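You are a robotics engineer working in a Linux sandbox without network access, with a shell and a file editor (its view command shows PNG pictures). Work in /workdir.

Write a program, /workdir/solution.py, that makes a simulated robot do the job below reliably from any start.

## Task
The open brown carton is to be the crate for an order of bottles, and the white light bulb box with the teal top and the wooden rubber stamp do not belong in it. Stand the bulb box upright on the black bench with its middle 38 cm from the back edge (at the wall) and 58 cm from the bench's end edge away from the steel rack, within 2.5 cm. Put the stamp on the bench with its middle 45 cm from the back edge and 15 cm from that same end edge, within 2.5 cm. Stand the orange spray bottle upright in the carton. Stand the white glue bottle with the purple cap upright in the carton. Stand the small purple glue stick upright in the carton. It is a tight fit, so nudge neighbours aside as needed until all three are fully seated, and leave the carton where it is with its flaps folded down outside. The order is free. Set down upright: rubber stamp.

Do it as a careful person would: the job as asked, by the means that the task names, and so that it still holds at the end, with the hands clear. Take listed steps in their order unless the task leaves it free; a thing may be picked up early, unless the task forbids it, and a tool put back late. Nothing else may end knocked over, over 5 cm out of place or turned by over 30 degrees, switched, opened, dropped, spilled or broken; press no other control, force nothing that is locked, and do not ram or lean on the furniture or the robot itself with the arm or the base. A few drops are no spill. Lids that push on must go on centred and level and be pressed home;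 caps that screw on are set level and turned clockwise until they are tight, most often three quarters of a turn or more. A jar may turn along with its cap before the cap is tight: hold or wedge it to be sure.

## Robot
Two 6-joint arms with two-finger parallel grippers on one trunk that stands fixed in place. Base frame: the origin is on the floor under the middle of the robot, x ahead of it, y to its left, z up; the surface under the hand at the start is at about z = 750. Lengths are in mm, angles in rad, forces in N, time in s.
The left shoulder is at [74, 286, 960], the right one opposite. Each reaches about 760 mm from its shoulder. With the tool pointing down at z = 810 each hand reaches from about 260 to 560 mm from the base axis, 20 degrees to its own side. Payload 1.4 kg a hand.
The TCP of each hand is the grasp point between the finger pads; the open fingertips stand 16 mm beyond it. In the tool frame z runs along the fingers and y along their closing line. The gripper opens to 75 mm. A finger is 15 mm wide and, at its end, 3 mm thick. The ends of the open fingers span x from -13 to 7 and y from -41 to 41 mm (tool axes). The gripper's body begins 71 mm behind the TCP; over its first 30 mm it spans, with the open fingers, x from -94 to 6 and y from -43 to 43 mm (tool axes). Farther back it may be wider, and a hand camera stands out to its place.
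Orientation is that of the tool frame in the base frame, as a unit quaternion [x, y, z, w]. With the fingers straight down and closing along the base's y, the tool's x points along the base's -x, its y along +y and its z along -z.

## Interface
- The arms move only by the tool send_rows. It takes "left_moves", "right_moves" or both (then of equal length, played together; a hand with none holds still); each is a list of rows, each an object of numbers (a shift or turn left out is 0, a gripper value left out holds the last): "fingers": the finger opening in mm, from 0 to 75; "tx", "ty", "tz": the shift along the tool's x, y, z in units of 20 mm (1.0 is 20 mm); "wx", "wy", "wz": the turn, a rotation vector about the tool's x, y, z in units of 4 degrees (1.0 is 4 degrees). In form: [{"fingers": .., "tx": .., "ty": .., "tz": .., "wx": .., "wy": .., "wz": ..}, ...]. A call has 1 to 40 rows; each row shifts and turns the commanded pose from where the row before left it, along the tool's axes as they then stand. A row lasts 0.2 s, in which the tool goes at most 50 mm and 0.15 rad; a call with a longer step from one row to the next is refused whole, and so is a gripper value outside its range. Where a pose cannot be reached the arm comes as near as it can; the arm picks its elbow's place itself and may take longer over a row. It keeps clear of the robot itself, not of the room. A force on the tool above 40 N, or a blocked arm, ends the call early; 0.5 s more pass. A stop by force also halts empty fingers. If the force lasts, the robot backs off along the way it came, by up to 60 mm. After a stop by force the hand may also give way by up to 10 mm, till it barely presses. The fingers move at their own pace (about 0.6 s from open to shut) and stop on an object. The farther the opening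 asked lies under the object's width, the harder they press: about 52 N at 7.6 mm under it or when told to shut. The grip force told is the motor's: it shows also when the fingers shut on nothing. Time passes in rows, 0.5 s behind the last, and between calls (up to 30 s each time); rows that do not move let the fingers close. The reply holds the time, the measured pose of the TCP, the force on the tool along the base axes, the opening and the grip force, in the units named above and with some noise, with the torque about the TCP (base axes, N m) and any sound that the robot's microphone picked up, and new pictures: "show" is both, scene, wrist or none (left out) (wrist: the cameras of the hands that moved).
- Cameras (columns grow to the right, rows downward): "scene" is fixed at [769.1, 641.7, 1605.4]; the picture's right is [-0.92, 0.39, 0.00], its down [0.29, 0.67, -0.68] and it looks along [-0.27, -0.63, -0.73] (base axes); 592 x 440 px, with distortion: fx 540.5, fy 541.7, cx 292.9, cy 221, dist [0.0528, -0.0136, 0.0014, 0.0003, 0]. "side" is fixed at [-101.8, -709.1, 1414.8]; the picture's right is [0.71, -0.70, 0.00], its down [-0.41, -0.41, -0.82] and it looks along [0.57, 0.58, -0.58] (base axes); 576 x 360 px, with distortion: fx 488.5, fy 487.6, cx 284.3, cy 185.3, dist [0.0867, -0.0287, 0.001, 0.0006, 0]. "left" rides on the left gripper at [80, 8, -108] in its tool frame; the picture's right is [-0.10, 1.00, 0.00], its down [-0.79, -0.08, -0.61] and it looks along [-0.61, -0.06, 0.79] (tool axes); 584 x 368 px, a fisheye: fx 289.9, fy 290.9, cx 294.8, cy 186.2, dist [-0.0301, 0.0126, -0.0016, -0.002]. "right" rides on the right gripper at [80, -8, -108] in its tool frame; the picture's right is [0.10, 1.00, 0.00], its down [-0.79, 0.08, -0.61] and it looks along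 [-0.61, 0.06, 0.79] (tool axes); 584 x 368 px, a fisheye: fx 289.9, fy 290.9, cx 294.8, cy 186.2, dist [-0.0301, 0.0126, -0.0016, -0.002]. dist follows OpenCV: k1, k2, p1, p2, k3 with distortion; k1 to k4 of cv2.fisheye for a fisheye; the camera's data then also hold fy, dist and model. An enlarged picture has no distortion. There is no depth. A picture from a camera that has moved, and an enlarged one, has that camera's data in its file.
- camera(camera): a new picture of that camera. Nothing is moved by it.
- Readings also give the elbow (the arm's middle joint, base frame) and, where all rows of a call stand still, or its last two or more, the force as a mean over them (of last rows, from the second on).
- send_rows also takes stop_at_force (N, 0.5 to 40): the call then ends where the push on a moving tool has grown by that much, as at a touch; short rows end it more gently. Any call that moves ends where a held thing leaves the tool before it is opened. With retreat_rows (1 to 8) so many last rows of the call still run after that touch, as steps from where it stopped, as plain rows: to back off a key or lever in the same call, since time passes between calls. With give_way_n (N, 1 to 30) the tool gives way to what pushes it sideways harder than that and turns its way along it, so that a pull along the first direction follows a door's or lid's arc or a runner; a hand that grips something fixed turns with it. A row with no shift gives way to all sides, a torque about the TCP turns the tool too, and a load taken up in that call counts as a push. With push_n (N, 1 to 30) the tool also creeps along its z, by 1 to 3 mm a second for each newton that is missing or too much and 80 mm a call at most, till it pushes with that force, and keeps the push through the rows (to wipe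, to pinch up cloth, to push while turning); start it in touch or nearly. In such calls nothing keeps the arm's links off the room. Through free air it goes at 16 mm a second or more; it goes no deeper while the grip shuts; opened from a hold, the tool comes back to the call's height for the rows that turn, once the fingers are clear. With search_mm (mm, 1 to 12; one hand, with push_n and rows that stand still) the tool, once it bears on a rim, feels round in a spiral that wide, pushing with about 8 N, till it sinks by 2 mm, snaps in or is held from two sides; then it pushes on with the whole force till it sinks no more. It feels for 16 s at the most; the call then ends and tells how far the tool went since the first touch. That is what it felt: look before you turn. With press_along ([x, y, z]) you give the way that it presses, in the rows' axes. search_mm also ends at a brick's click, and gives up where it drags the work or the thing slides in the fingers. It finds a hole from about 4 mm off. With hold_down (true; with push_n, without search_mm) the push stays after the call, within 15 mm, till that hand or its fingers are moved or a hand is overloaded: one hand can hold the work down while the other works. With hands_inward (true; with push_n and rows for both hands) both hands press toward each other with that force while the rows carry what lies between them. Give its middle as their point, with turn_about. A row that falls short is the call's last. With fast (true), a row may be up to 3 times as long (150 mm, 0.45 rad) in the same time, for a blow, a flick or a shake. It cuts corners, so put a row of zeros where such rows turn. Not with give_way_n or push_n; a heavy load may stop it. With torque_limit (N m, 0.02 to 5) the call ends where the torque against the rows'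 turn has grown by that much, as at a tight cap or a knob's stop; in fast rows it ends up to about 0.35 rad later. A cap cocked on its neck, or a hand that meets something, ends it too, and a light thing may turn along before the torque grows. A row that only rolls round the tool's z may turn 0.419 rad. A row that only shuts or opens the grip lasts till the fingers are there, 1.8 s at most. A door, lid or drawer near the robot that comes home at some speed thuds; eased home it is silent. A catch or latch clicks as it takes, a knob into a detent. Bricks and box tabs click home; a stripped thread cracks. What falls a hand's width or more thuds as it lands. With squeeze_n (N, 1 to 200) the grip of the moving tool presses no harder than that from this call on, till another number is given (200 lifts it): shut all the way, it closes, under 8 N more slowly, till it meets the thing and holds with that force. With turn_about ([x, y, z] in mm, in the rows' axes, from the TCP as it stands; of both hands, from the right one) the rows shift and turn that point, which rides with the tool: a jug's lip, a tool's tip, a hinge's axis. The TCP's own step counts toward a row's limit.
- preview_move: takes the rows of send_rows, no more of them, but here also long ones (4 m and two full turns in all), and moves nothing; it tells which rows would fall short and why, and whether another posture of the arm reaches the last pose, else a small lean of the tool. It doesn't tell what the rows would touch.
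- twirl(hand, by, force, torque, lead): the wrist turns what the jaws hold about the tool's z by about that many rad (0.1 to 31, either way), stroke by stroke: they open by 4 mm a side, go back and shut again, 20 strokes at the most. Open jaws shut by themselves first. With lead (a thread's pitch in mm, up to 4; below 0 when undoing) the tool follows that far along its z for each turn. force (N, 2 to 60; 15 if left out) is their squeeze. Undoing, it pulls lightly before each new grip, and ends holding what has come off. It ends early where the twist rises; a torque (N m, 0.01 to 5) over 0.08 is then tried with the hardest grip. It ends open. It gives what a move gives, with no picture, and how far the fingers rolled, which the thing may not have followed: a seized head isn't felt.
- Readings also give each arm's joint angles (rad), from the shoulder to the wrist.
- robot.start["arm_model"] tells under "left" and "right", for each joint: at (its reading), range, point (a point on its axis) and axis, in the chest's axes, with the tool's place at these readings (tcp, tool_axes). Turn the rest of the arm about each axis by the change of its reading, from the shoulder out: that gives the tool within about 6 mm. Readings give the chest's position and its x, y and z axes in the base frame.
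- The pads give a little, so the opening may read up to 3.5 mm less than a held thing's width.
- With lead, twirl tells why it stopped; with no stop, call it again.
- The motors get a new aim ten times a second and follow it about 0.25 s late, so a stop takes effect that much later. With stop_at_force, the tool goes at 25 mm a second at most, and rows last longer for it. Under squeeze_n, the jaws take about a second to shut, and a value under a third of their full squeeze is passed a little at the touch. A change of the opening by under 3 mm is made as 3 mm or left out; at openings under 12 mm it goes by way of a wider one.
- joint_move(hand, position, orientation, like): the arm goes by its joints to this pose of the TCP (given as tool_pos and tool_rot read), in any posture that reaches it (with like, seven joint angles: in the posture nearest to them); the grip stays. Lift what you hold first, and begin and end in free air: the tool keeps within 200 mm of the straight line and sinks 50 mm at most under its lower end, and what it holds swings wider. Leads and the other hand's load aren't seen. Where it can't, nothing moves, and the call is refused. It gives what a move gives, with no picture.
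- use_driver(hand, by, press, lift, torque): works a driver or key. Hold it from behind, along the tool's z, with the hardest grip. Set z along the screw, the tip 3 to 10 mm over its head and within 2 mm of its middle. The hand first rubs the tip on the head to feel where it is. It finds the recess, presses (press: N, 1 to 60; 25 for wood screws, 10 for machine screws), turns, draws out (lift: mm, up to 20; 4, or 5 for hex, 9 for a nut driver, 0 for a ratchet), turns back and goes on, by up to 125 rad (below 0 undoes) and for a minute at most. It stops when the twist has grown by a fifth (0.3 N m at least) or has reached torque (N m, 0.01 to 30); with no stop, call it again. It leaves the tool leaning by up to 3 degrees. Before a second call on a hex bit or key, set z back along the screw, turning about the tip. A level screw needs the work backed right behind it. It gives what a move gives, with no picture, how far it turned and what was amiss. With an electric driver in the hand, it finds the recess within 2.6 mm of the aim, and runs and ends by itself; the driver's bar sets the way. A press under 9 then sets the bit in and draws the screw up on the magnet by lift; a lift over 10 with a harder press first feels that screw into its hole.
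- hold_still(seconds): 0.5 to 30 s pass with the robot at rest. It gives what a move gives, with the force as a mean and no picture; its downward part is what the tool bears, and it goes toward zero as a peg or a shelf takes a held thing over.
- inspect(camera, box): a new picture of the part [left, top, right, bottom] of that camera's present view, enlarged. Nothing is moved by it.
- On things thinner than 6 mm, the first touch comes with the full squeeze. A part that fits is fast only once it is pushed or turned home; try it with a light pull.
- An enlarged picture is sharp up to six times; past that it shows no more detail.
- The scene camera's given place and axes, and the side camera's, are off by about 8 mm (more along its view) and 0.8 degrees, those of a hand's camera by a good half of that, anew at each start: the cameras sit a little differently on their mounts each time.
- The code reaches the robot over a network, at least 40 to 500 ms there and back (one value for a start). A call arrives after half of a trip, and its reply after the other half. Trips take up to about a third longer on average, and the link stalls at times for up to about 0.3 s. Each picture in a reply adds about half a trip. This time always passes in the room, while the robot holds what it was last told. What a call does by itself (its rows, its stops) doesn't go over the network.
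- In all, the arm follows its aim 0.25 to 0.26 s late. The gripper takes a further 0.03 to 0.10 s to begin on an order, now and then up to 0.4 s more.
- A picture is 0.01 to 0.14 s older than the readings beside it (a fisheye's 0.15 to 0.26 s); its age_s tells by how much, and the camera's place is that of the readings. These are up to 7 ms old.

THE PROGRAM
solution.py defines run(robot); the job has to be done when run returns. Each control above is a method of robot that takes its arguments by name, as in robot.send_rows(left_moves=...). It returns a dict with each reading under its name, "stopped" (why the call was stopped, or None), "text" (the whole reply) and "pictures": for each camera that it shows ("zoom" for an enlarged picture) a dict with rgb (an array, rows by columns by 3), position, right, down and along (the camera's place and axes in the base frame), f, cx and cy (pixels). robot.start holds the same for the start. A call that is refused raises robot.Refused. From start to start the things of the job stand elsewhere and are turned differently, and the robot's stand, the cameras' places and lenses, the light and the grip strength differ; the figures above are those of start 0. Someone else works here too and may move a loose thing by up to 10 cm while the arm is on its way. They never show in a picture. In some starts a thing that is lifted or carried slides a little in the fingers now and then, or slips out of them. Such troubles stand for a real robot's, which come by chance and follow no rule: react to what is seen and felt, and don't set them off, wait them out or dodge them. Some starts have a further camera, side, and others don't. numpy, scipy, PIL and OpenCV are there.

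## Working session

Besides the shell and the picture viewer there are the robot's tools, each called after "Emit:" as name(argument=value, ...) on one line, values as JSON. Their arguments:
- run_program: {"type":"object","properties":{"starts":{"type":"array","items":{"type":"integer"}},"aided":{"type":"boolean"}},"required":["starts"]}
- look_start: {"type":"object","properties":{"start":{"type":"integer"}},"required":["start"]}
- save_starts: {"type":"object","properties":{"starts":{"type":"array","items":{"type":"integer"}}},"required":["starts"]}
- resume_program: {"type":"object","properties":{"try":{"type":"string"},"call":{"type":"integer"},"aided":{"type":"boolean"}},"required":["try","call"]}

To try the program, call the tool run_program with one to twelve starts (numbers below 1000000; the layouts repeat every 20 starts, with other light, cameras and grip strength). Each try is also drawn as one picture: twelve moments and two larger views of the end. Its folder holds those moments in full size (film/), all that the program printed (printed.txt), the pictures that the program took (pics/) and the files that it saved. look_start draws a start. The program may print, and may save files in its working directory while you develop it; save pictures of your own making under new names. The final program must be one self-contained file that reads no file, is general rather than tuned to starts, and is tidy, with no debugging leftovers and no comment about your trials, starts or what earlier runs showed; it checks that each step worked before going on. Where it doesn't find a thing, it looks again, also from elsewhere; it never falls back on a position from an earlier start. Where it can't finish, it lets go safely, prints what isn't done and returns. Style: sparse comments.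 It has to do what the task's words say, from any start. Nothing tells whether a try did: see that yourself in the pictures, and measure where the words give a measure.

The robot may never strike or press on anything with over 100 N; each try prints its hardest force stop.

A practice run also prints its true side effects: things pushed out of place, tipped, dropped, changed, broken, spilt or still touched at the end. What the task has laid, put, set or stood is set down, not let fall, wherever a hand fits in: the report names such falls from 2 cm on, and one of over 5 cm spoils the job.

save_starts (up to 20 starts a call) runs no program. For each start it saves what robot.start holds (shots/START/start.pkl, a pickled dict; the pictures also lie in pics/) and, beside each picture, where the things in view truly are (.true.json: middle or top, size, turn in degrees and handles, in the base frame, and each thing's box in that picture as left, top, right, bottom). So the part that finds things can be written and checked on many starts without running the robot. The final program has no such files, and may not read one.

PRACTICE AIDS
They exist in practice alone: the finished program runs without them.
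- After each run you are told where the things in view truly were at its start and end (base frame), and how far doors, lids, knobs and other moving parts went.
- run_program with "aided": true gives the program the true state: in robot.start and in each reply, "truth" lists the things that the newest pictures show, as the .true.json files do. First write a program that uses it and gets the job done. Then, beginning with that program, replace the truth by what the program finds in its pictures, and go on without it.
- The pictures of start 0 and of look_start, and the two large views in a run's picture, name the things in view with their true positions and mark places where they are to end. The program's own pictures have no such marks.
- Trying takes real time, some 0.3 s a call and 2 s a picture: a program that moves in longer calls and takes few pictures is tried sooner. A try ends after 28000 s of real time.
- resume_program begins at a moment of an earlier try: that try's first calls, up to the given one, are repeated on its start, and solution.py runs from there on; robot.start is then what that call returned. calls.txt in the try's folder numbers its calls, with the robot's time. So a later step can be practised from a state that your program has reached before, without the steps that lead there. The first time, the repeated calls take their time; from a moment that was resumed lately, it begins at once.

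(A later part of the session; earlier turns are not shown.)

```bash
cd /workdir && cat parts/1_geometry* parts/2_shapes* parts/3_vision*
```

```text
"""Takes a bulb box and a stamp out of a carton and packs three bottles into it.

Outlines of simple solid models are fitted to the pictures. The same fit calibrates the
cameras and the arms, so that grips and paths can be planned against the models.
Lengths are in mm and angles in rad; poses are 4 x 4 matrices, or stacks of them.
"""
import itertools
from dataclasses import dataclass, replace
from functools import lru_cache

import cv2
import numpy as np
from scipy.sparse.csgraph import dijkstra
from scipy.spatial import ConvexHull
from scipy.spatial.transform import Rotation
from scipy.special import expit

DEG = np.pi / 180
X, Y, Z = range(3)
BENCH_Z = 750.0


class Trouble(Exception):
    """A step did not work; the job goes on from a new look at the bench."""


# ---------------------------------------------------------------- poses

def shift(x=0.0, y=0.0, z=0.0):
    offset = np.stack(np.broadcast_arrays(x, y, z), -1)
    pose = np.tile(np.eye(4), offset.shape[:-1] + (1, 1))
    pose[..., :3, 3] = offset
    return pose


def turn(axis, angle):
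    i, j = (axis + 1) % 3, (axis + 2) % 3
    pose = np.tile(np.eye(4), np.shape(angle) + (1, 1))
    pose[..., i, i] = pose[..., j, j] = np.cos(angle)
    pose[..., j, i] = np.sin(angle)
    pose[..., i, j] = -np.sin(angle)
    return pose


def inverse(pose):
    return np.linalg.inv(pose)


def apply(pose, points):
    return points @ np.swapaxes(pose[..., :3, :3], -1, -2) + pose[..., None, :3, 3]


def nudge(pose, step):
    """Shifts a pose and turns it about its own origin, both in the outer axes."""
    step = np.asarray(step, float)
    spin = Rotation.from_rotvec(step[..., 3:].reshape(-1, 3)).as_matrix()
    spun = spin.reshape(step.shape[:-1] + (3, 3)) @ pose[..., :3, :3]
    moved = np.tile(np.eye(4), spun.shape[:-2] + (1, 1))
    moved[..., :3, :3] = spun
    moved[..., :3, 3] = pose[..., :3, 3] + step[..., :3]
    return moved


def between(start, end):
    """The step for which nudge(start, step) is end."""
    spin = end[..., :3, :3] @ np.swapaxes(start[..., :3, :3], -1, -2)
    vector = Rotation.from_matrix(spin.reshape(-1, 3, 3)).as_rotvec()
    return np.concatenate([end[..., :3, 3] - start[..., :3, 3], vector.reshape(spin.shape[:-1])], -1)


def norm(vectors):
    return np.linalg.norm(vectors, axis=-1)


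def unit(vectors):
    return vectors / norm(vectors)[..., None]


def lean(pose):
    return np.arccos(np.clip(pose[..., Z, Z], -1, 1))


def heading(pose):
    return np.arctan2(pose[..., Y, X], pose[..., X, X])


def combinations(*values):
    return [grid.ravel() for grid in np.meshgrid(*values, indexing="ij")]


def pointing(azimuth, tilt):
    """The tool with its fingers tilted from straight down toward an azimuth."""
    return turn(Z, azimuth) @ turn(Y, np.pi - np.asarray(tilt))


# ---------------------------------------------------------------- arm kinematics

SIDES = {"left": 1, "right": -1}
JOINT_LOW = np.array([-1.5, -1.535, 0.4, -1.535, 0.035, -2.059])
JOINT_HIGH = np.array([1.9, 2.059, 2.9, 1.535, 3.106, 2.059])
STIFFNESS = np.array([80e3, 80e3, 80e3, 10e3, 10e3, 10e3])
UPPER_ARM, FOREARM, WRIST_DROP, LEAST_BEND = 264.0, (245.0, 60.0), 74.0, 0.2
WRIST_TO_TCP = np.array([44.0, 0.0, 166.3])


def arm_base(hand):
    return np.array([60.0, 300.0 * SIDES[hand], 960.0])


def link_poses(hand, joints):
    """Poses of the upper arm, the forearm, the wrist and the tool."""
    side = SIDES[hand]
    swing, shoulder, elbow, pitch, yaw, roll = np.moveaxis(joints, -1, 0)
    upper = shift(*arm_base(hand)) @ turn(Z, -side * swing) @ shift(20) @ turn(Y, shoulder)
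    fore = upper @ shift(z=UPPER_ARM) @ turn(Y, elbow - np.pi / 2)
    wrist = fore @ shift(FOREARM[0], 0, FOREARM[1]) @ turn(Y, pitch - np.pi / 2)
    tool = (wrist @ shift(z=-WRIST_DROP) @ turn(X, side * (yaw - np.pi / 2)) @ turn(Z, side * roll)
            @ turn(Y, np.pi) @ shift(*WRIST_TO_TCP))
    return upper, fore, wrist, tool


def joints_for(hand, tool):
    """Joint angles with the elbow up; they stop short of a pose just out of reach, and are NaN beyond."""
    side = SIDES[hand]
    centre = tool[..., :3, 3] - tool[..., :3, :3] @ WRIST_TO_TCP - arm_base(hand)
    azimuth = np.arctan2(centre[..., Y], centre[..., X])
    local = turn(Z, -azimuth) @ tool @ turn(Y, np.pi)
    pitch = np.arctan2(local[..., X, Z], local[..., Z, Z])
    yaw = np.arcsin(np.clip(-local[..., Y, Z], -1, 1))
    roll = np.arctan2(local[..., Y, X], local[..., Y, Y])
    out = norm(centre[..., :2]) - 20 + WRIST_DROP * np.sin(pitch)
    up = centre[..., Z] + WRIST_DROP * np.cos(pitch)
    fore = np.hypot(*FOREARM)
    cosine = (out ** 2 + up ** 2 - UPPER_ARM ** 2 - fore ** 2) / (2 * UPPER_ARM * fore)
    bend = np.maximum(np.arccos(np.where(cosine < 1.045, np.clip(cosine, -1, 1), np.nan)), LEAST_BEND)
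    shoulder = np.arctan2(out, up) - np.arctan2(fore * np.sin(bend), UPPER_ARM + fore * np.cos(bend))
    elbow = bend + np.arctan2(FOREARM[1], FOREARM[0])
    return np.stack([-side * azimuth, shoulder, elbow, pitch - shoulder - elbow + np.pi,
                     np.pi / 2 + side * yaw, side * roll], -1)


def joint_room(joints):
    return np.nan_to_num(np.minimum(joints - JOINT_LOW, JOINT_HIGH - joints).min(-1), nan=-1.0)


# ---------------------------------------------------------------- solid models

CARD, ORANGE, WHITE, PURPLE, TEAL, WOOD, PLAIN, NOTHING = range(8)
FAR = 40.0


class Part:
    """A convex solid of one colour."""

    def __init__(self, colour, corners):
        corners = np.array(corners, float)
        hull = ConvexHull(corners)
        self.colour = colour
        self.corners = corners[hull.vertices]
        self.triangles = corners[hull.simplices]
        self.planes = np.unique(hull.equations.round(4), axis=0)
        self.centre = (corners.min(0) + corners.max(0)) / 2
        self.radius = norm(corners - self.centre).max()

    def distance(self, points):
        planes = self.planes.astype(points.dtype)
        return (points @ planes[:, :3].T + planes[:, 3]).max(-1)


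class Solid:
    """A union of convex parts."""

    CELL = 2.0

    def __init__(self, *parts):
        self.parts = parts
        self.corners = np.vstack([part.corners for part in parts])
        self.low, self.high = self.corners.min(0), self.corners.max(0)
        self.centre = (self.low + self.high) / 2
        self.field = None

    @lru_cache(maxsize=None)
    def skin(self, spacing):
        """Points all over the surface."""
        found = []
        for triangle in np.vstack([part.triangles for part in self.parts]):
            count = int(2 * norm(triangle - np.roll(triangle, 1, 0)).max() / spacing) + 1
            a, b = combinations(*[np.linspace(0, 1, count + 1)] * 2)
            found.append(np.stack([a, b, 1 - a - b], 1)[a + b < 1.001] @ triangle)
        points = np.vstack(found)
        points = points[np.min([part.distance(points) for part in self.parts], 0) > -0.5]
        points = points[np.argsort(-norm(points - self.centre), kind="stable")]
        return points[np.unique((points // spacing).astype(int), axis=0, return_index=True)[1]]

    def distance(self, points):
        """Signed distance from the surface, up to FAR."""
        if len(self.parts) == 1 and len(self.parts[0].planes) <= 6:
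            return np.minimum(self.parts[0].distance(points), FAR)
        if self.field is None:
            axes = [np.arange(a - FAR, b + FAR + self.CELL, self.CELL, dtype=np.float32)
                    for a, b in zip(self.low, self.high)]
            layers = np.stack(np.meshgrid(*axes, indexing="ij"), -1)
            self.field = np.minimum([np.min([part.distance(layer) for part in self.parts], 0)
                                     for layer in layers], FAR)
        cells = np.rint((points - self.low + FAR) / self.CELL).astype(np.int32)
        inside = ((cells >= 0) & (cells < self.field.shape)).all(-1)
        distance = np.full(inside.shape, FAR)
        distance[inside] = self.field[tuple(cells[inside].T)]
        return distance


def block(xs, ys, zs):
    return list(itertools.product(xs, ys, zs))


def ring(z, half_x, half_y=None, power=2.0):
    angle = np.arange(24) * 15 * DEG
    cos, sin = np.cos(angle), np.sin(angle)
    scale = (abs(cos) ** power + abs(sin) ** power) ** (-1 / power)
    return np.stack([half_x * cos * scale, (half_y or half_x) * sin * scale, np.full(24, z)], 1)


def loft(*rings):
    return np.vstack([ring(*sizes) for sizes in rings])


def slab(half_y, *outline):
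    return [(x, y, z) for x, z in outline for y in (-half_y, half_y)]


def label(xs, ys, *rings):
    """A printed stretch of a bottle's wall, whose colour tells nothing."""
    return Part(PLAIN, np.clip(loft(*rings), [xs[0], ys[0], 0], [xs[1], ys[1], np.inf]))


def carton_parts():
    yield Part(CARD, block((-87.5, 87.5), (-52.5, 52.5), (0, 3)))
    for s in (-1, 1):
        yield Part(CARD, block((-87.5, 87.5), (49.5 * s, 52.7 * s), (0, 121.5)))
        yield Part(CARD, block((84.5 * s, 87.6 * s), (-52.5, 52.5), (0, 118.5)))
        yield Part(CARD, [(x, y * s, z) for x in (-86, 86)
                          for y, z in ((50.6, 120.8), (53.1, 121.3), (63.4, 71.5), (65.9, 72))])
        yield Part(CARD, [(x * s, y, z) for y in (-48.2, 48.2)
                          for x, z in ((85.4, 118), (87.9, 118.4), (98.4, 68), (100.9, 68.6))])


KNOB_Z, KNOB_RADIUS = 62.0, 15.8
SOLIDS = {
    "carton": Solid(*carton_parts()),
    "box": Solid(Part(TEAL, block((-30.2, 30.2), (-30.2, 30.2), (0, 20.5))),
                 Part(WHITE, block((-30.2, 30.2), (-30.2, 30.2), (20.5, 109.5))),
                 Part(TEAL, block((-27.5, 27.5), (-27.5, 27.5), (108, 109.8)))),
    "stamp": Solid(Part(WOOD, loft((47, 11.5), *[(KNOB_Z + KNOB_RADIUS * np.sin(a), KNOB_RADIUS * np.cos(a))
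                                                 for a in np.arange(-20, 81, 20) * DEG])),
                   Part(WOOD, loft((32, 6.5), (47, 11.5))),
                   Part(WOOD, loft((18, 10), (32, 6.5))),
                   Part(WOOD, loft((3, 30.3, 14.5, 12), (16.3, 30.3, 14.5, 12), (18, 28.6, 12.8, 12))),
                   Part(PLAIN, block((-28, 28), (-12.5, 12.5), (0, 3)))),
    "stick": Solid(Part(WHITE, loft((0, 12.3), (59, 12.3))),
                   Part(PURPLE, loft((59, 12.5), (94.3, 12.5), (96.5, 9.8)))),
    "glue": Solid(Part(WHITE, loft((0, 30.5, 19.3, 2.7), (5, 33.2, 21.2, 2.7), (95.5, 33.2, 21.2, 2.7),
                                   (106.5, 27.3, 18, 2.5), (133, 10))),
                  label((-31, 31), (-22, 22), (12, 33.4, 21.4, 2.7), (88, 33.4, 21.4, 2.7)),
                  Part(PURPLE, loft((132.8, 14.6), (147.6, 14.6))),
                  Part(PURPLE, loft((147.6, 8), (174.5, 3.4)))),
    "spray": Solid(Part(ORANGE, loft((0, 37, 23, 2.6), (4, 41.1, 26.2, 2.6), (79, 41.1, 26.2, 2.6),
                                     (95, 35.3, 22.2, 2.4), (138, 13.5))),
                   label((-33, 33), (0, 27), (11, 41.3, 26.4, 2.6), (61, 41.3, 26.4, 2.6)),
                   Part(ORANGE, loft((135, 13.5), (164, 13.5))),
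                   Part(ORANGE, loft((162.7, 16.4), (180, 16.4))),
                   Part(ORANGE, loft((180, 10.7), (198, 10.7))),
                   Part(WHITE, slab(11.6, (-44.4, 205), (-44.4, 221.5), (-41, 224), (17.5, 223),
                                    (30.4, 215.6), (33, 207.6), (14.4, 193.5), (-10, 193.5))),
                   Part(WHITE, slab(11.6, (14.4, 193.5), (33, 207.6), (39, 185), (33.2, 181.4))),
                   Part(ORANGE, block((-57.3, -44.4), (-7.5, 7.5), (206.4, 221.4))),
                   Part(ORANGE, slab(6.2, (-39.5, 202), (-30.7, 200), (-39.3, 177), (-46.6, 175))),
                   Part(ORANGE, slab(6.2, (-39.3, 177), (-46.6, 175), (-43.5, 155.7), (-38.6, 155.7)))),
}
CARTON_FILLED = Solid(Part(PLAIN, SOLIDS["carton"].corners))
CARTON_INSIDE = np.array([84.5, 49.5])
CARTON_FLOOR, CARTON_RIM = 3.2, 121.5


@dataclass
class Thing:
    label: str
    colour: int
    period: int  # degrees of turn after which it looks the same
    sides: int = 180  # degrees from one side that it can lie on to the next
    weight: float = 0.0
    balance_z: float = 0.0
    squeeze: float = 200.0


THINGS = {
    "carton": Thing("carton", CARD, 180),
    "box": Thing("bulb box", TEAL, 90, 90, 0.5, 55, squeeze=25),
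    "stamp": Thing("rubber stamp", WOOD, 180, 180, 0.5, 30),
    "stick": Thing("glue stick", PURPLE, 1, 15, 0.3, 48, squeeze=35),
    "glue": Thing("glue bottle", PURPLE, 180, 180, 2.8, 60),
    "spray": Thing("spray bottle", ORANGE, 360, 180, 5.4, 70),
}


def finger_parts(side):
    def part(*levels):
        return Part(PLAIN, [(x, side * y, z) for z, slanted, rib, straight, thick in levels
                            for x, y in ((slanted, 0), (slanted, 3.5), (rib, thick),
                                         (straight, thick), (straight, 0))])
    tip, pad, middle, root = (16, -7, -5, 5, 3.5), (-14, -29, -20, 8, 7.5), (-40, -50, -25, 10, 19), \
        (-56, -76, -60, 12, 23)
    return (part(tip, pad), part(pad, middle), part(middle, root),
            Part(PLAIN, block((-100, 12), (0, 23 * side), (-56, -70))))


FINGERS = {side: Solid(*finger_parts(side)) for side in (-1, 1)}
PALM = Solid(Part(PLAIN, block((-94, 6), (-43, 43), (-66, -101))),
             Part(PLAIN, block((-96, -70), (-16, 16), (-101, -122))),
             Part(PLAIN, loft((-101, 31), (-200, 31)) - [44, 0, 0]))
HAND_CAMERA = Solid(Part(PLAIN, block((-15, 80), (-13, 13), (-113, -126))),
                    Part(PLAIN, slab(20, (71, -116), (87, -100), (104, -117), (87, -134))))
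UPPER_ARM_BODY = Solid(Part(PLAIN, block((-42, 42), (-42, 42), (-45, 300))))
FOREARM_BODY = Solid(Part(PLAIN, slab(40, (-42, -35), (-42, 50), (0, 98), (280, 98), (280, 25), (35, -35))))
WRIST_BODY = Solid(Part(PLAIN, slab(36, (-35, 35), (35, 35), (100, -40), (100, -106), (30, -106), (-35, -35))))
TRUNK = (Solid(Part(PLAIN, block((-80, 160), (-450, 450), (800, 853)))),
         Solid(Part(PLAIN, block((-115, -5), (-55, 55), (850, 1900)))),
         *[Solid(Part(PLAIN, block((15, 105), (255 * side, 345 * side), (850, 1000)))) for side in (-1, 1)])

# The bench's frame: the origin is the corner between the back edge and the free end edge.
BENCH_DEPTH = 800.0
RACK = Solid(Part(PLAIN, block((-350, 0), (-1500, -790), (0, 1000))))
WALL = Solid(Part(PLAIN, block((0, 100), (-2000, 1000), (0, 1500))))
GOALS = {"box": shift(-380, -580), "stamp": shift(-450, -150)}
ELBOW_ROOM = Solid(Part(PLAIN, loft((0, 75), (100, 75))))
BOTTLES = ("stick", "glue", "spray")


# ---------------------------------------------------------------- pictures

def grey_gains(rgb):
    """Channel gains that make the picture's commonest near-grey neutral."""
    pixels = cv2.blur(rgb, (5, 5)).astype(np.float32)[::3, ::3].reshape(-1, 3)
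    logs = np.log(pixels[(pixels.mean(1) > 20) & (pixels.max(1) < 245)] + 2)
    logs -= logs.mean(1, keepdims=True)
    cast = np.zeros(3)
    for radius in (0.25, 0.15, 0.08, 0.05, 0.05):
        near = norm(logs - cast) < radius
        if near.sum() > 20:
            cast = logs[near].mean(0)
    return np.exp(-cast).astype(np.float32)


def tints(pixels):
    logs = np.log(pixels + 6)
    return logs[..., 0] - logs[..., 1], logs[..., 1] - logs[..., 2], pixels.mean(-1)


def likeness(pixels, colour):
    """How well pixels agree with a model colour, from 0 to 1."""
    red, yellow, light = tints(pixels)
    if colour == CARD:
        return (expit((red - 0.08) / 0.03) * expit((0.55 - red) / 0.06)
                * expit((yellow - 0.15) / 0.05) * expit((1.0 - yellow) / 0.15))
    if colour == ORANGE:
        return expit((red - 0.2) / 0.04) * expit((yellow - 0.7) / 0.15) * expit((light - 18) / 4)
    if colour == WHITE:
        return expit((0.38 - np.hypot(red, yellow)) / 0.05) * expit((light - 28) / 6)
    if colour == PURPLE:
        return expit((red - 0.12) / 0.05) * expit((-yellow - 0.3) / 0.07)
    if colour == TEAL:
        return expit((-red - 0.2) / 0.04) * expit((0.12 - yellow) / 0.04)
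    return (expit((red - 0.2) / 0.03) * expit((0.6 - red) / 0.05)
            * expit((yellow - 0.2) / 0.05) * expit((0.95 - yellow) / 0.08))


def cast_rays(bodies, rays):
    """Depth, colour and body of the first hit; the bodies are (solid, pose in the camera)."""
    depth = np.full(len(rays), np.inf)
    colour, owner = np.full(len(rays), NOTHING), np.full(len(rays), -1)
    for index, (solid, pose) in enumerate(bodies):
        eye, local = inverse(pose)[:3, 3], rays @ pose[:3, :3]
        for part in solid.parts:
            offset = part.centre - eye
            near = np.nonzero(offset @ offset - (local @ offset) ** 2 < part.radius ** 2)[0]
            if not len(near):
                continue
            slope = local[near] @ part.planes[:, :3].T + 1e-12
            reach = -(part.planes[:, :3] @ eye + part.planes[:, 3]) / slope
            enter = np.where(slope < 0, reach, -np.inf).max(1)
            hit = (enter < np.where(slope > 0, reach, np.inf).min(1)) & (enter > 0) & (enter < depth[near])
            near = near[hit]
            depth[near], colour[near], owner[near] = enter[hit], part.colour, index
    return depth, colour, owner


@dataclass
class Outline:
    """Points on a body's visible outline: in its own frame, and in the picture."""
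    points: np.ndarray
    pixels: np.ndarray
    normals: np.ndarray
    depth: np.ndarray
    colour: np.ndarray

    def __len__(self):
        return len(self.depth)

    def __getitem__(self, keep):
        return Outline(*[field[keep] for field in vars(self).values()])


class View:
    """One picture, with the arms' readings at that time."""

    def __init__(self, camera, picture, gains, joints, openings):
        self.camera, self.joints, self.openings = camera, joints, openings
        self.image = picture["rgb"].astype(np.float32) * gains
        self.size = np.array(self.image.shape[1::-1])
        self.focal = np.array([picture["f"], picture.get("fy", picture["f"])])
        self.middle = np.array([picture["cx"], picture["cy"]])
        self.lens, self.dist = picture.get("model"), picture.get("dist")
        self.unsteadiness = np.repeat([0.6, 0.12 * DEG] if camera in SIDES else [0.2, 0.01 * DEG], 3)
        self.pose = None

    def distort(self, flat):
        square = (flat ** 2).sum(-1, keepdims=True)
        if self.lens == "fisheye":
            return flat * np.polyval([*self.dist[::-1], 1], np.minimum(square, 2.3))
        if self.lens == "radial":
            k1, k2, p1, p2, k3 = self.dist
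            square = np.minimum(square, 1.0)
            return (flat * (np.polyval([k3, k2, k1, 1], square) + 2 * (flat @ [p2, p1])[..., None])
                    + square * [p2, p1])
        return flat

    def project(self, points):
        if self.lens == "fisheye":
            off = norm(points[..., :2]) + 1e-9
            flat = points[..., :2] * (np.minimum(np.arctan2(off, points[..., Z]), 1.5) / off)[..., None]
        else:
            flat = points[..., :2] / np.maximum(points[..., Z:], 1e-3)
        return self.distort(flat) * self.focal + self.middle

    def rays(self, pixels):
        flat = wanted = (pixels - self.middle) / self.focal
        for _ in range(4):
            flat = flat + wanted - self.distort(flat)
        if self.lens == "fisheye":
            angle = norm(flat)[:, None] + 1e-9
            return np.hstack([flat * np.sin(angle) / angle, np.cos(angle)])
        return unit(np.hstack([flat, np.ones((len(flat), 1))]))

    def shows(self, pixels):
        inside = ((pixels > 4) & (pixels < self.size - 5)).all(-1)
        return inside & (norm(pixels - self.middle) < self.focal[0]) if self.lens == "fisheye" else inside

    def sample(self, pixels, image=None):
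        return cv2.remap(self.image if image is None else image, pixels.astype(np.float32), None,
                         cv2.INTER_LINEAR, borderMode=cv2.BORDER_REPLICATE)

    def silhouette(self, part, pose, spacing):
        corners = apply(pose, part.corners)
        ahead = unit(corners.mean(0))
        if ahead[Z] < 0.2 or (corners @ ahead).min() < 10:
            return None
        right = unit(np.cross([0, 1, 0], ahead))
        flat = corners @ np.stack([right, np.cross(ahead, right)], 1) / (corners @ ahead)[:, None]
        loop = cv2.convexHull((1000 * flat).astype(np.float32), returnPoints=False)[:, 0]
        loop = np.append(loop, loop[0])
        run = np.append(0, np.cumsum(norm(np.diff(unit(corners[loop]), axis=0)))) * self.focal[0]
        marks = np.arange(spacing / 2, run[-1], spacing)
        edge = np.searchsorted(run, marks) - 1
        along = np.diff(part.corners[loop], axis=0)[edge]
        points = part.corners[loop[edge]] + along * ((marks - run[edge]) / np.diff(run)[edge])[:, None]
        seen = apply(pose, points)
        pixels = self.project(seen)
        tangent = self.project(apply(pose, points + 0.01 * along)) - pixels + 1e-12
        return points, pixels, unit(tangent[:, ::-1] * [1, -1]), norm(seen), np.full(len(seen), part.colour)

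    def outline(self, bodies, index):
        """Where that body's colours end in this picture, if the bodies lie as given."""
        solid, pose = bodies[index]
        extent = norm(solid.high - solid.low) * self.focal[0] / norm(apply(pose, solid.centre[None])[0])
        pieces = [self.silhouette(part, pose, np.clip(extent / 40, 2, 9))
                  for part in solid.parts if part.colour != PLAIN]
        pieces = [piece for piece in pieces if piece is not None]
        if not pieces:
            return []
        line = Outline(*[np.concatenate(field) for field in zip(*pieces)])
        line = line[self.shows(line.pixels)]
        if not len(line):
            return []
        probes = line.pixels + np.array([-1.2, 1.2, 4.0])[:, None, None] * line.normals
        depth, colour, owner = [a.reshape(3, -1) for a in cast_rays(bodies, self.rays(probes.reshape(-1, 2)))]
        own = (owner[0] == index) & (colour[0] == line.colour) & (depth[0] > line.depth - 40)
        behind = (depth[1:] > line.depth - 6).all(0) | ((owner[1] == index) & (line.colour != WHITE))
        return line[own & behind & (colour[1] != line.colour)]

    def edges(self, line, spread):
        """How far along each normal the colour truly ends, and the evidence for it."""
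        reach = np.ceil(min(2.2 * np.max(spread), 45)) + 2
        steps = np.arange(-reach, reach + 0.1, 0.5)
        probes = line.pixels[:, None] + steps[:, None] * line.normals[:, None]
        across = line.normals[:, None, ::-1] * [1, -1]
        profile = sum(self.sample(probes + k * across) for k in (-1, 0, 1)) / 3
        alike = np.zeros(profile.shape[:2])
        for colour in np.unique(line.colour):
            alike[line.colour == colour] = likeness(profile[line.colour == colour], colour)
        drop = profile[:, 2:-6] - profile[:, 6:-2]
        contrast, steps, scale = norm(drop), steps[4:-4], 3 + 0.1 * profile[:, 2:-6].mean(-1)
        by_light = np.isin(line.colour, (WHITE, WOOD))[:, None]
        darker = np.where((line.colour == WOOD)[:, None], contrast, drop.mean(-1))
        ends = np.maximum(1 - alike[:, 8:], by_light * expit(3 * (darker / scale - 1.2)))
        evidence = alike[:, :-8] * ends * contrast / (contrast + 1.7 * scale)
        best = (evidence * np.exp(-0.2 * (steps / np.reshape(spread, (-1, 1))) ** 2)).argmax(1)
        rows = np.arange(len(line))
        window = np.clip(best[:, None] + np.arange(-2, 3), 1, len(steps) - 2)
        peak = window[rows, contrast[rows[:, None], window].argmax(1)]
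        before, at, after = (contrast[rows, peak + k] for k in (-1, 0, 1))
        fine = np.clip(0.5 * (before - after) / np.minimum(before - 2 * at + after, -1e-6), -1, 1)
        return steps[peak] + 0.5 * fine, np.clip(evidence[rows, best] / 0.35, 0, 1)

    def patches(self, colour):
        """Middles and areas of the patches of a colour."""
        mask = (likeness(cv2.blur(self.image, (3, 3)), colour) > 0.5).astype(np.uint8)
        _, _, stats, middles = cv2.connectedComponentsWithStats(mask)
        return middles[1:], stats[1:, cv2.CC_STAT_AREA]

    def match(self, bodies, index, reach):
        """How well a body's colours agree with the picture, and the shift that suits them best."""
        solid, pose = bodies[index]
        corners = self.project(apply(pose, solid.corners))
        if not self.shows(corners).any():
            return np.nan, np.zeros(2)
        step = max(1.0, np.ptp(corners, axis=0).max() / 32)
        pad = int(reach / step) + 1
        axes = [np.arange(low - (pad + 4) * step, high + (pad + 4) * step, step)
                for low, high in zip(corners.min(0), corners.max(0))]
        wide = np.stack(np.meshgrid(*axes), -1)
        grid = wide[pad:-pad, pad:-pad]
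        _, colour, owner = [a.reshape(grid.shape[:2])
                            for a in cast_rays(bodies, self.rays(grid.reshape(-1, 2)))]
        seen, shown, scores = self.sample(wide), self.shows(grid), []
        for shade in {part.colour for part in solid.parts} - {PLAIN}:
            own = ((owner == index) & (colour == shade) & shown).astype(np.float32)
            near, far = (cv2.dilate(own, np.ones((n, n), np.uint8)) for n in (3, 7))
            border = (far - near) * (colour != shade) * ((owner != index) | (colour != PLAIN)) * shown
            if own.sum() > 10 and border.any():
                template = own / own.sum() - border / border.sum()
                scores.append(cv2.matchTemplate(likeness(seen, shade), template, cv2.TM_CCORR))
        if not scores:
            return np.nan, np.zeros(2)
        _, score, _, best = cv2.minMaxLoc((np.mean(scores, 0) + np.min(scores, 0)) / 2)
        return score, (np.array(best) - pad) * step
```

```bash
cd /workdir && cat parts/4_world.py
```

```text
# ---------------------------------------------------------------- what is known of the bench

def spread_of(across, up, tilt, spin):
    return np.array([across, across, up, tilt * DEG, tilt * DEG, spin * DEG])


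STANDING, LOOSE = spread_of(8, 0.3, 0.2, 12), spread_of(10, 6, 8, 12)
HELD, DRIFT = spread_of(2, 2, 1.5, 2), spread_of(0.4, 0, 0, 0.2)
BLOOM = 1.0  # pixels by which a light background eats into the dark bench


def moved(value, step):
    return nudge(value, step) if value.ndim == 2 else value + step


def camera_pose(picture):
    pose = np.eye(4)
    pose[:3] = np.stack([picture[key] for key in ("right", "down", "along", "position")], 1)
    return pose


def read_joints(reply, hand):
    return np.delete(reply[f"{hand}_joint angles"], 2)


def hand_bodies(tool, opening):
    return [(PALM, tool), (HAND_CAMERA, tool)] + [
        (finger, tool @ shift(y=side * opening / 2)) for side, finger in FINGERS.items()]


def middle_of(name, pose):
    return apply(pose, SOLIDS[name].centre[None])[0]


def bottom_of(name, pose):
    return apply(pose, SOLIDS[name].corners)[:, Z].min()


def nearest_turn(pose, other):
    """The pose, or the same turned half round if that is nearer to the other."""
    return pose if pose[:3, X] @ other[:3, X] > 0 else pose @ turn(Z, np.pi)


def lying(name, degrees=360):
    """The thing on one side after another, centred over the origin."""
    poses = turn(X, 90 * DEG) @ turn(Z, np.arange(0, degrees, THINGS[name].sides) * DEG)
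    return [shift(*-middle_of(name, pose)[:2], -bottom_of(name, pose)) @ pose for pose in poses]


class World:
    """A Kalman filter over the cameras, the arms' errors and the things' poses."""

    def __init__(self, state=(), covariance=np.zeros((0, 0)), bench=None):
        self.state, self.covariance, self.bench = dict(state), covariance.copy(), bench

    def copy(self):
        return World(self.state, self.covariance, self.bench)

    def adopt(self, other):
        self.state, self.covariance = other.state, other.covariance

    def mount_cameras(self, start):
        for camera, picture in start["pictures"].items():
            if camera in SIDES:
                tool = link_poses(camera, read_joints(start, camera))[-1]
                self.add(camera, inverse(tool) @ camera_pose(picture), spread_of(3.5, 4, 0.45, 0.45))
                self.add((camera, "base"), np.eye(4), spread_of(8, 8, 0.1, 0.1))
                self.add((camera, "joints"), np.zeros(6), np.array([1, 1.2, 1.2, 3, 3, 3]) * DEG)
            else:
                self.add(camera, camera_pose(picture), spread_of(8, 8, 0.7, 0.7))

    def slot(self, key):
        return 6 * list(self.state).index(key) + np.arange(6)

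    def add(self, key, value, spread):
        self.drop(key)
        self.state[key] = value
        self.covariance = np.pad(self.covariance, (0, 6))
        self.loosen(key, spread)

    def drop(self, key):
        if key in self.state:
            self.covariance = np.delete(np.delete(self.covariance, self.slot(key), 0), self.slot(key), 1)
            del self.state[key]

    def loosen(self, key, spread):
        self.covariance[self.slot(key), self.slot(key)] += spread ** 2

    @property
    def things(self):
        return {name: self.state[name] for name in THINGS if name in self.state}

    def links(self, hand, joints):
        """True poses of the links and the tool at these readings."""
        base = self.state[hand, "base"]
        return [base @ pose for pose in link_poses(hand, joints + self.state[hand, "joints"])]

    def joints(self, hand, tool):
        """The readings at which the tool truly has this pose."""
        return joints_for(hand, inverse(self.state[hand, "base"]) @ tool) - self.state[hand, "joints"]

    def arm_bodies(self, hand, joints, opening):
        *links, tool = self.links(hand, joints)
        return list(zip((UPPER_ARM_BODY, FOREARM_BODY, WRIST_BODY), links)) + hand_bodies(tool, opening)

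    def eye(self, view):
        pose = self.state[view.camera]
        if view.camera in SIDES:
            pose = self.links(view.camera, view.joints[view.camera])[-1] @ pose
        return nudge(pose, self.state.get(view, np.zeros(6)))

    def eye_slopes(self, view):
        slopes, pose = np.zeros((6, len(self.covariance))), self.eye(view)
        for key in (view, view.camera, (view.camera, "base"), (view.camera, "joints")):
            if key in self.state:
                varied = World({**self.state, key: moved(self.state[key], 1e-4 * np.eye(6))})
                slopes[:, self.slot(key)] = between(pose, varied.eye(view)).T / 1e-4
        return slopes

    def scenery(self, view, eye):
        """The things, then the robot's parts, with their poses in the camera's frame."""
        bodies = [(SOLIDS[name], pose) for name, pose in self.things.items()]
        for hand in SIDES:
            bodies += [(solid, pose) for solid, pose in
                       self.arm_bodies(hand, view.joints[hand], view.openings[hand])
                       if hand != view.camera or solid is PALM or solid in FINGERS.values()]
        bodies += [(solid, np.eye(4)) for solid in TRUNK]
        return [(solid, inverse(eye) @ pose) for solid, pose in bodies]

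    def outlines(self, view, names):
        """Each thing's outline, and the slopes of its points along their normals over the state."""
        eye, eye_slopes = self.eye(view), self.eye_slopes(view)
        bodies = self.scenery(view, eye)
        for name in names:
            line = view.outline(bodies, list(self.things).index(name))
            if len(line) < 8:
                continue
            pose = self.state[name]
            points = apply(pose, line.points)
            probes = view.project(apply(inverse(eye), points + 0.01 * np.eye(3)[:, None]))
            slope = ((probes - line.pixels) * line.normals).sum(-1).T / 0.01
            slopes = -np.hstack([slope, np.cross(points - eye[:3, 3], slope)]) @ eye_slopes
            slopes[:, self.slot(name)] += np.hstack([slope, np.cross(points - pose[:3, 3], slope)])
            yield name, line, slopes

    def fit(self, views, names):
        """Fits the outlines of these things. Gives the share of each outline that was found."""
        for view in views:
            self.add(view, np.zeros(6), view.unsteadiness)
        prior, knowledge = dict(self.state), np.linalg.inv(self.covariance)
        change, information, shares = np.zeros(len(knowledge)), knowledge, {}
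        for attempt in range(7):
            rows, settled = [], attempt > 0
            for view in views:
                for name, line, slopes in self.outlines(view, names):
                    noise = np.hypot(0.5, 0.5 * view.focal[0] / line.depth)
                    doubt = np.sqrt(((slopes @ self.covariance) * slopes).sum(1)) * 0.5 ** attempt
                    settled &= np.median(doubt / noise) < 2
                    offset, evidence = view.edges(line, np.hypot(doubt, 2 * noise))
                    rows.append((slopes, offset + slopes @ change, noise, doubt, evidence,
                                 np.full(len(line), min(1.0, 40 / len(line))), np.full(len(line), name)))
            if not rows:
                break
            slopes, offset, noise, doubt, evidence, worth, owner = map(np.concatenate, zip(*rows))
            for narrowing in (1.5, 1.0, 0.7, 0.5, 0.35, 0.25):
                width = np.hypot(narrowing * doubt, 1.5 * noise)
                weight = worth * evidence / noise ** 2 / (1 + ((offset - slopes @ change) / width) ** 2) ** 2
                information = knowledge + (slopes.T * weight) @ slopes
                change = np.linalg.solve(information, slopes.T @ (weight * offset))
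            self.state = {key: moved(value, step) for (key, value), step in zip(prior.items(), change.reshape(-1, 6))}
            found = evidence * (abs(offset - slopes @ change) < 2.5 * noise)
            shares = {name: (found @ (worth * (owner == name)) + 3) / (worth[owner == name].sum() + 6)
                      for name in names if worth[owner == name].sum() >= 15}
            if settled:
                break
        self.covariance = np.linalg.inv(information)
        for view in views:
            view.pose = self.eye(view)
            self.drop(view)
        return shares

    def agreement(self, name, views):
        index = list(self.things).index(name)
        scores = [view.match(self.scenery(view, self.eye(view)), index, 1)[0] for view in views]
        return np.nanmean(scores) if np.isfinite(scores).any() else 0.0

    def in_carton(self, points):
        if "carton" not in self.state:
            return False
        local = apply(inverse(self.state["carton"]), points[..., None, :])[..., 0, :2]
        return (abs(local) < CARTON_INSIDE).all(-1)

    def packed(self, name):
        return name in self.state and self.in_carton(middle_of(name, self.state[name]))

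    def floor_at(self, point):
        return BENCH_Z + CARTON_FLOOR * self.in_carton(point)

    def height(self, name):
        pose = self.state[name]
        return bottom_of(name, pose) - self.floor_at(middle_of(name, pose))

    def stands(self, name):
        return lean(self.state[name]) < 6 * DEG and abs(self.height(name)) < 8

    def lies(self, name):
        return abs(lean(self.state[name]) - 90 * DEG) < 10 * DEG and abs(self.height(name)) < 8

    def may_be_at(self, name, point):
        """The carton stands on the bench where both arms get at it, the other things where one does."""
        if self.bench is not None:
            x, y, _ = apply(inverse(self.bench), point[None])[0]
            if not (-BENCH_DEPTH - 20 < x < 0 and y < 20):
                return False
        reach = [norm(point[:2] - arm_base(hand)[:2]) for hand in SIDES]
        return point[X] > 100 and (max(reach) if name == "carton" else min(reach)) < 850

    def guesses(self, name, view, rests):
        """Scored poses at which a thing would explain a patch of its colour."""
        solid, thing, eye = SOLIDS[name], THINGS[name], self.eye(view)
        keys = [part.corners for part in solid.parts if part.colour == thing.colour]
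        keys = keys if name == "box" else [np.vstack(keys)]
        bodies = self.scenery(view, eye)
        carton = bodies[:int(name != "carton")]
        middles, areas = view.patches(thing.colour)
        taken = cast_rays(bodies, view.rays(middles))[1] == thing.colour if len(areas) else []
        patches = [(middle, area) for middle, area, known in zip(middles, areas, taken) if area > 12 and not known]

        def reached(pixel, height):
            ray = eye[:3, :3] @ view.rays(pixel[None])[0]
            return eye[:3, 3] + ray * (height - eye[Z, 3]) / min(ray[Z], -1e-3)

        for (middle, area), rest, key in itertools.product(patches, rests, keys):
            mark, girth = (key.min(0) + key.max(0))[None] / 2, np.sort(np.ptp(key, axis=0))
            height = BENCH_Z + apply(rest, mark)[0, Z]
            point = reached(middle, height)
            scale = view.focal[0] / norm(point - eye[:3, 3])
            if name == "stamp" and self.in_carton(point):
                continue
            if not (self.may_be_at(name, point) and 0.06 < area / (girth[1] * girth[2] * scale ** 2) < 6):
                continue
            for yaw in np.arange(0, thing.period if lean(rest) < 0.1 else 360, 22.5) * DEG:
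                turned = turn(Z, yaw) @ rest
                placed = shift(*(point - apply(turned, mark)[0])) @ turned
                score, slide = view.match(carton + [(solid, inverse(eye) @ placed)], len(carton),
                                          0.3 * girth[2] * scale + 2)
                if score > 0.2:
                    spot = reached(middle + slide, height)
                    yield score, shift(*(spot - point) + [0, 0, self.floor_at(spot) - BENCH_Z]) @ placed

    def knob_guesses(self, views):
        """Scored poses in the carton at which a light ball stands out against the dark."""
        places = combinations(np.arange(-69, 70, 3), np.arange(-33, 34, 3))
        poses = self.state["carton"] @ shift(*places, CARTON_FLOOR)
        circle, total, count = ring(0, 1)[:, :2], 0, 12
        for view in views:
            eye = self.eye(view)
            centres = apply(inverse(eye), poses[:, :3, 3] + [0, 0, KNOB_Z])
            radii = (KNOB_RADIUS * view.focal[0] / norm(centres))[:, None, None]
            rings = np.stack([view.project(centres)[:, None] + k * radii * circle for k in (0.7, 1.25)])
            depth = cast_rays(self.scenery(view, eye), view.rays(rings.reshape(-1, 2)))[0]
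            seen = (view.shows(rings) & (depth.reshape(rings.shape[:3]) > norm(centres)[:, None])).all(0)
            inner, outer = map(view.sample, rings)
            rise = np.clip(np.log((inner.mean(-1) + 6) / (outer.mean(-1) + 6)) / 0.4, -0.5, 1)
            total, count = total + (seen * rise * likeness(inner, WOOD)).sum(1), count + seen.sum(1)
        return [(score, pose @ turn(Z, yaw * DEG)) for score, pose in zip(total / count, poses)
                for yaw in range(0, 180, 45) if score > 0.25]

    def attempt(self, name, pose, spread, views):
        """Fits one thing from a guess. Gives the share of its outline that was found, and the outcome."""
        trial = self.copy()
        trial.add(name, pose, spread)
        return trial.fit(views, [name]).get(name, 0), trial

    def confirm(self, name, pose, spread, views, known, bonus=1.0):
        """Like attempt, with a score that is zero if the thing isn't there."""
        share, trial = self.attempt(name, pose, spread, views)
        score = share * trial.agreement(name, views) * (1 if trial.stands(name) or trial.lies(name) else 0.65)
        middle = middle_of(name, trial.state[name])[None]
        apart = all(SOLIDS[other].distance(apply(inverse(trial.state[other]), middle)) > 5
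                    for other in known - {name})
        least = 0.4 if name == "stamp" and not trial.packed(name) else 0.17
        DEBUG and print("   guess", name, pose[:3, 3].round(), round(heading(pose) / DEG), round(lean(pose) / DEG), "share", round(share, 2), "score", round(score, 2))
        return bonus * score * (apart and share > 0.55 and score > least), trial

    def find(self, name, views, known):
        """Looks for a thing where it was, and all over these pictures; it may have fallen since."""
        blank, outcomes, tried, rests = self.copy(), [], [], [np.eye(4)]
        blank.drop(name)
        if name in self.state:
            outcomes = [blank.confirm(name, self.state[name], spread, views, known, 1.1)
                        for spread in (STANDING, LOOSE)]
            rests += lying(name, THINGS[name].period) if name != "carton" else []
        guesses = [guess for view in views for guess in blank.guesses(name, view, rests)]
        if name == "stamp":
            guesses += blank.knob_guesses(views)
        for _, pose in sorted(guesses, key=lambda guess: -guess[0]):
            steps = [between(pose, other) for other in tried]
            if len(tried) < 8 and not any(norm(step[:3]) < 20 and norm(step[3:]) < 0.6 for step in steps):
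                tried.append(pose)
                outcomes.append(blank.confirm(name, pose, STANDING if lean(pose) < 0.1 else LOOSE, views, known))
        score, best = max(outcomes, key=lambda outcome: outcome[0], default=(0, None))
        if score:
            self.adopt(best)
        return score > 0

    def observe(self, views, names):
        """Takes in new pictures. Gives the things that they confirm, and those that they contradict."""
        for name in names:
            self.loosen(name, DRIFT)
        trial = self.copy()
        shares = trial.fit(views, names)
        lost = [name for name, share in shares.items() if share < 0.5]
        DEBUG and print("   look", [view.camera for view in views], {name: round(float(share), 2) for name, share in shares.items()})
        if lost:
            trial = self.copy()
            trial.fit(views, [name for name in names if name not in lost])
        self.adopt(trial)
        return set(shares) - set(lost), lost

    def follow(self, name, slips, views):
        """Fits a held thing where it is expected, or else where it may have slipped to."""
        expected = self.state[name]
        share, trial = self.attempt(name, expected, HELD, views)
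        DEBUG and print("   held", round(share, 2))
        dim = self.packed(name) and middle_of(name, expected)[Z] < BENCH_Z + CARTON_RIM
        if 0 < share < 0.75 and not dim:
            others = [self.attempt(name, expected, LOOSE, views)]
            if others[0][0] < 0.75:
                ratings = [World({**self.state, name: slip}).agreement(name, views) for slip in slips]
                others += [self.attempt(name, slip, LOOSE, views) for slip in slips[np.argsort(ratings)[-3:]]]
            best = max(others, key=lambda other: other[0])
            DEBUG and print("   held or", [round(other[0], 2) for other in others])
            if best[0] > max(share + 0.1, 0.65):
                share, trial = best
        self.add(name, trial.state[name] if share > 0.5 else expected, HELD)

    def rest(self, name):
        """A thing that was let go of nearly upright comes to stand exactly so."""
        pose, spread = self.state[name], LOOSE / 3
        if lean(pose) < 10 * DEG:
            x, y, _ = middle_of(name, pose)
            upright = shift(0, 0, self.floor_at(pose[:3, 3])) @ turn(Z, heading(pose))
            pose, spread = shift(*([x, y] - middle_of(name, upright)[:2])) @ upright, spread_of(2.5, 0.3, 0.2, 3)
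        self.add(name, pose, spread)

    def bench_sight(self, view, x, y):
        """The colours at these places on the bench top, and whether they are in plain view."""
        eye = self.eye(view)
        points = apply(inverse(eye), np.stack([x, y, np.full(x.shape, BENCH_Z)], -1))
        pixels = view.project(points)
        hit = cast_rays(self.scenery(view, eye), unit(points.reshape(-1, 3)))[1].reshape(x.shape)
        return view.sample(pixels), (view.shows(pixels) & (hit == NOTHING)).astype(np.uint8)

    def edge_map(self, views, axis, across, along):
        """How clearly the colour changes at each of these places, going along a base axis."""
        total = count = 0
        grid = np.meshgrid(across, along)
        for view in views:
            eye = self.eye(view)[:3, 3] - [0, 0, BENCH_Z]
            pixel = ((grid[0] - eye[axis]) ** 2 + eye[Z] ** 2) / (eye[Z] * view.focal[0])
            places = grid[0] - BLOOM * pixel, grid[1]
            colours, seen = self.bench_sight(view, places[axis], places[1 - axis])
            weight = cv2.erode(seen, np.ones((3, 13), np.uint8)) * (grid[0] > eye[axis])
            change = norm(cv2.filter2D(colours, -1, np.array([[-1, -1, 0, 1, 1]]) / 2))
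            total = total + weight * change / (cv2.dilate(change, np.ones((1, 21), np.uint8)) + 25)
            count = count + weight
        return total / (count + 0.5)

    def find_bench(self, views):
        """The frame at the corner between the back edge and the end edge away from the rack."""
        x, y = self.state["carton"][:2, 3]
        yaws = np.arange(-12, 12.1, 0.25) * DEG

        def lines(axis, across, along, middle):
            clarity = self.edge_map(views, axis, across, along)
            slopes = np.tan(yaws) * (1 if axis == Y else -1)
            columns = np.arange(len(across)) + np.rint(np.outer(slopes, along - middle) / 3).astype(int)[..., None]
            sums = clarity[np.arange(len(along))[:, None], np.clip(columns, 0, len(across) - 1)].sum(1)
            return sums.max(1), across[sums.argmax(1)]

        back_score, back = lines(X, np.arange(x + 200, x + 800, 3), np.arange(y - 400, y + 400, 10), y)
        end_score, end = lines(Y, np.arange(y + 120, y + 750, 3), np.arange(x - 250, x + 400, 10), x)
        best = np.argmax(back_score + end_score)
        DEBUG and print("   bench", back[best] - x, end[best] - y, round(yaws[best] / DEG, 2), "scores", back_score[best].round(1), end_score[best].round(1))
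        if min(back_score[best], end_score[best]) < 5:
            return None
        return (shift(x, y, BENCH_Z) @ turn(Z, yaws[best])
                @ shift(*np.array([back[best] - x, end[best] - y]) * np.cos(yaws[best])))

    def find_clutter(self, view, bench):
        """Low blocks over whatever else lies on the bench."""
        x, y = np.meshgrid(np.arange(25 - BENCH_DEPTH, -100, 5), np.arange(-1050, -25, 5))
        x, y = np.moveaxis(apply(bench, np.stack([x, y, 0 * x], -1))[..., :2], -1, 0)
        colours, seen = self.bench_sight(view, x, y)
        red, yellow, light = tints(cv2.blur(colours, (3, 3)))
        odd = cv2.erode(seen, np.ones((5, 5), np.uint8)) * (np.hypot(red, yellow) > 0.4) * (light > 25)
        count, labels, stats, _ = cv2.connectedComponentsWithStats(cv2.dilate(odd, np.ones((3, 3), np.uint8)))
        for label in range(1, count):
            if stats[label, cv2.CC_STAT_AREA] > 60:
                spot = np.stack([x[labels == label], y[labels == label]], 1).astype(np.float32)
                corners = cv2.boxPoints(cv2.minAreaRect(spot))
                yield Solid(Part(PLAIN, [(*corner, BENCH_Z + z) for corner in corners for z in (0, 45)]))
```

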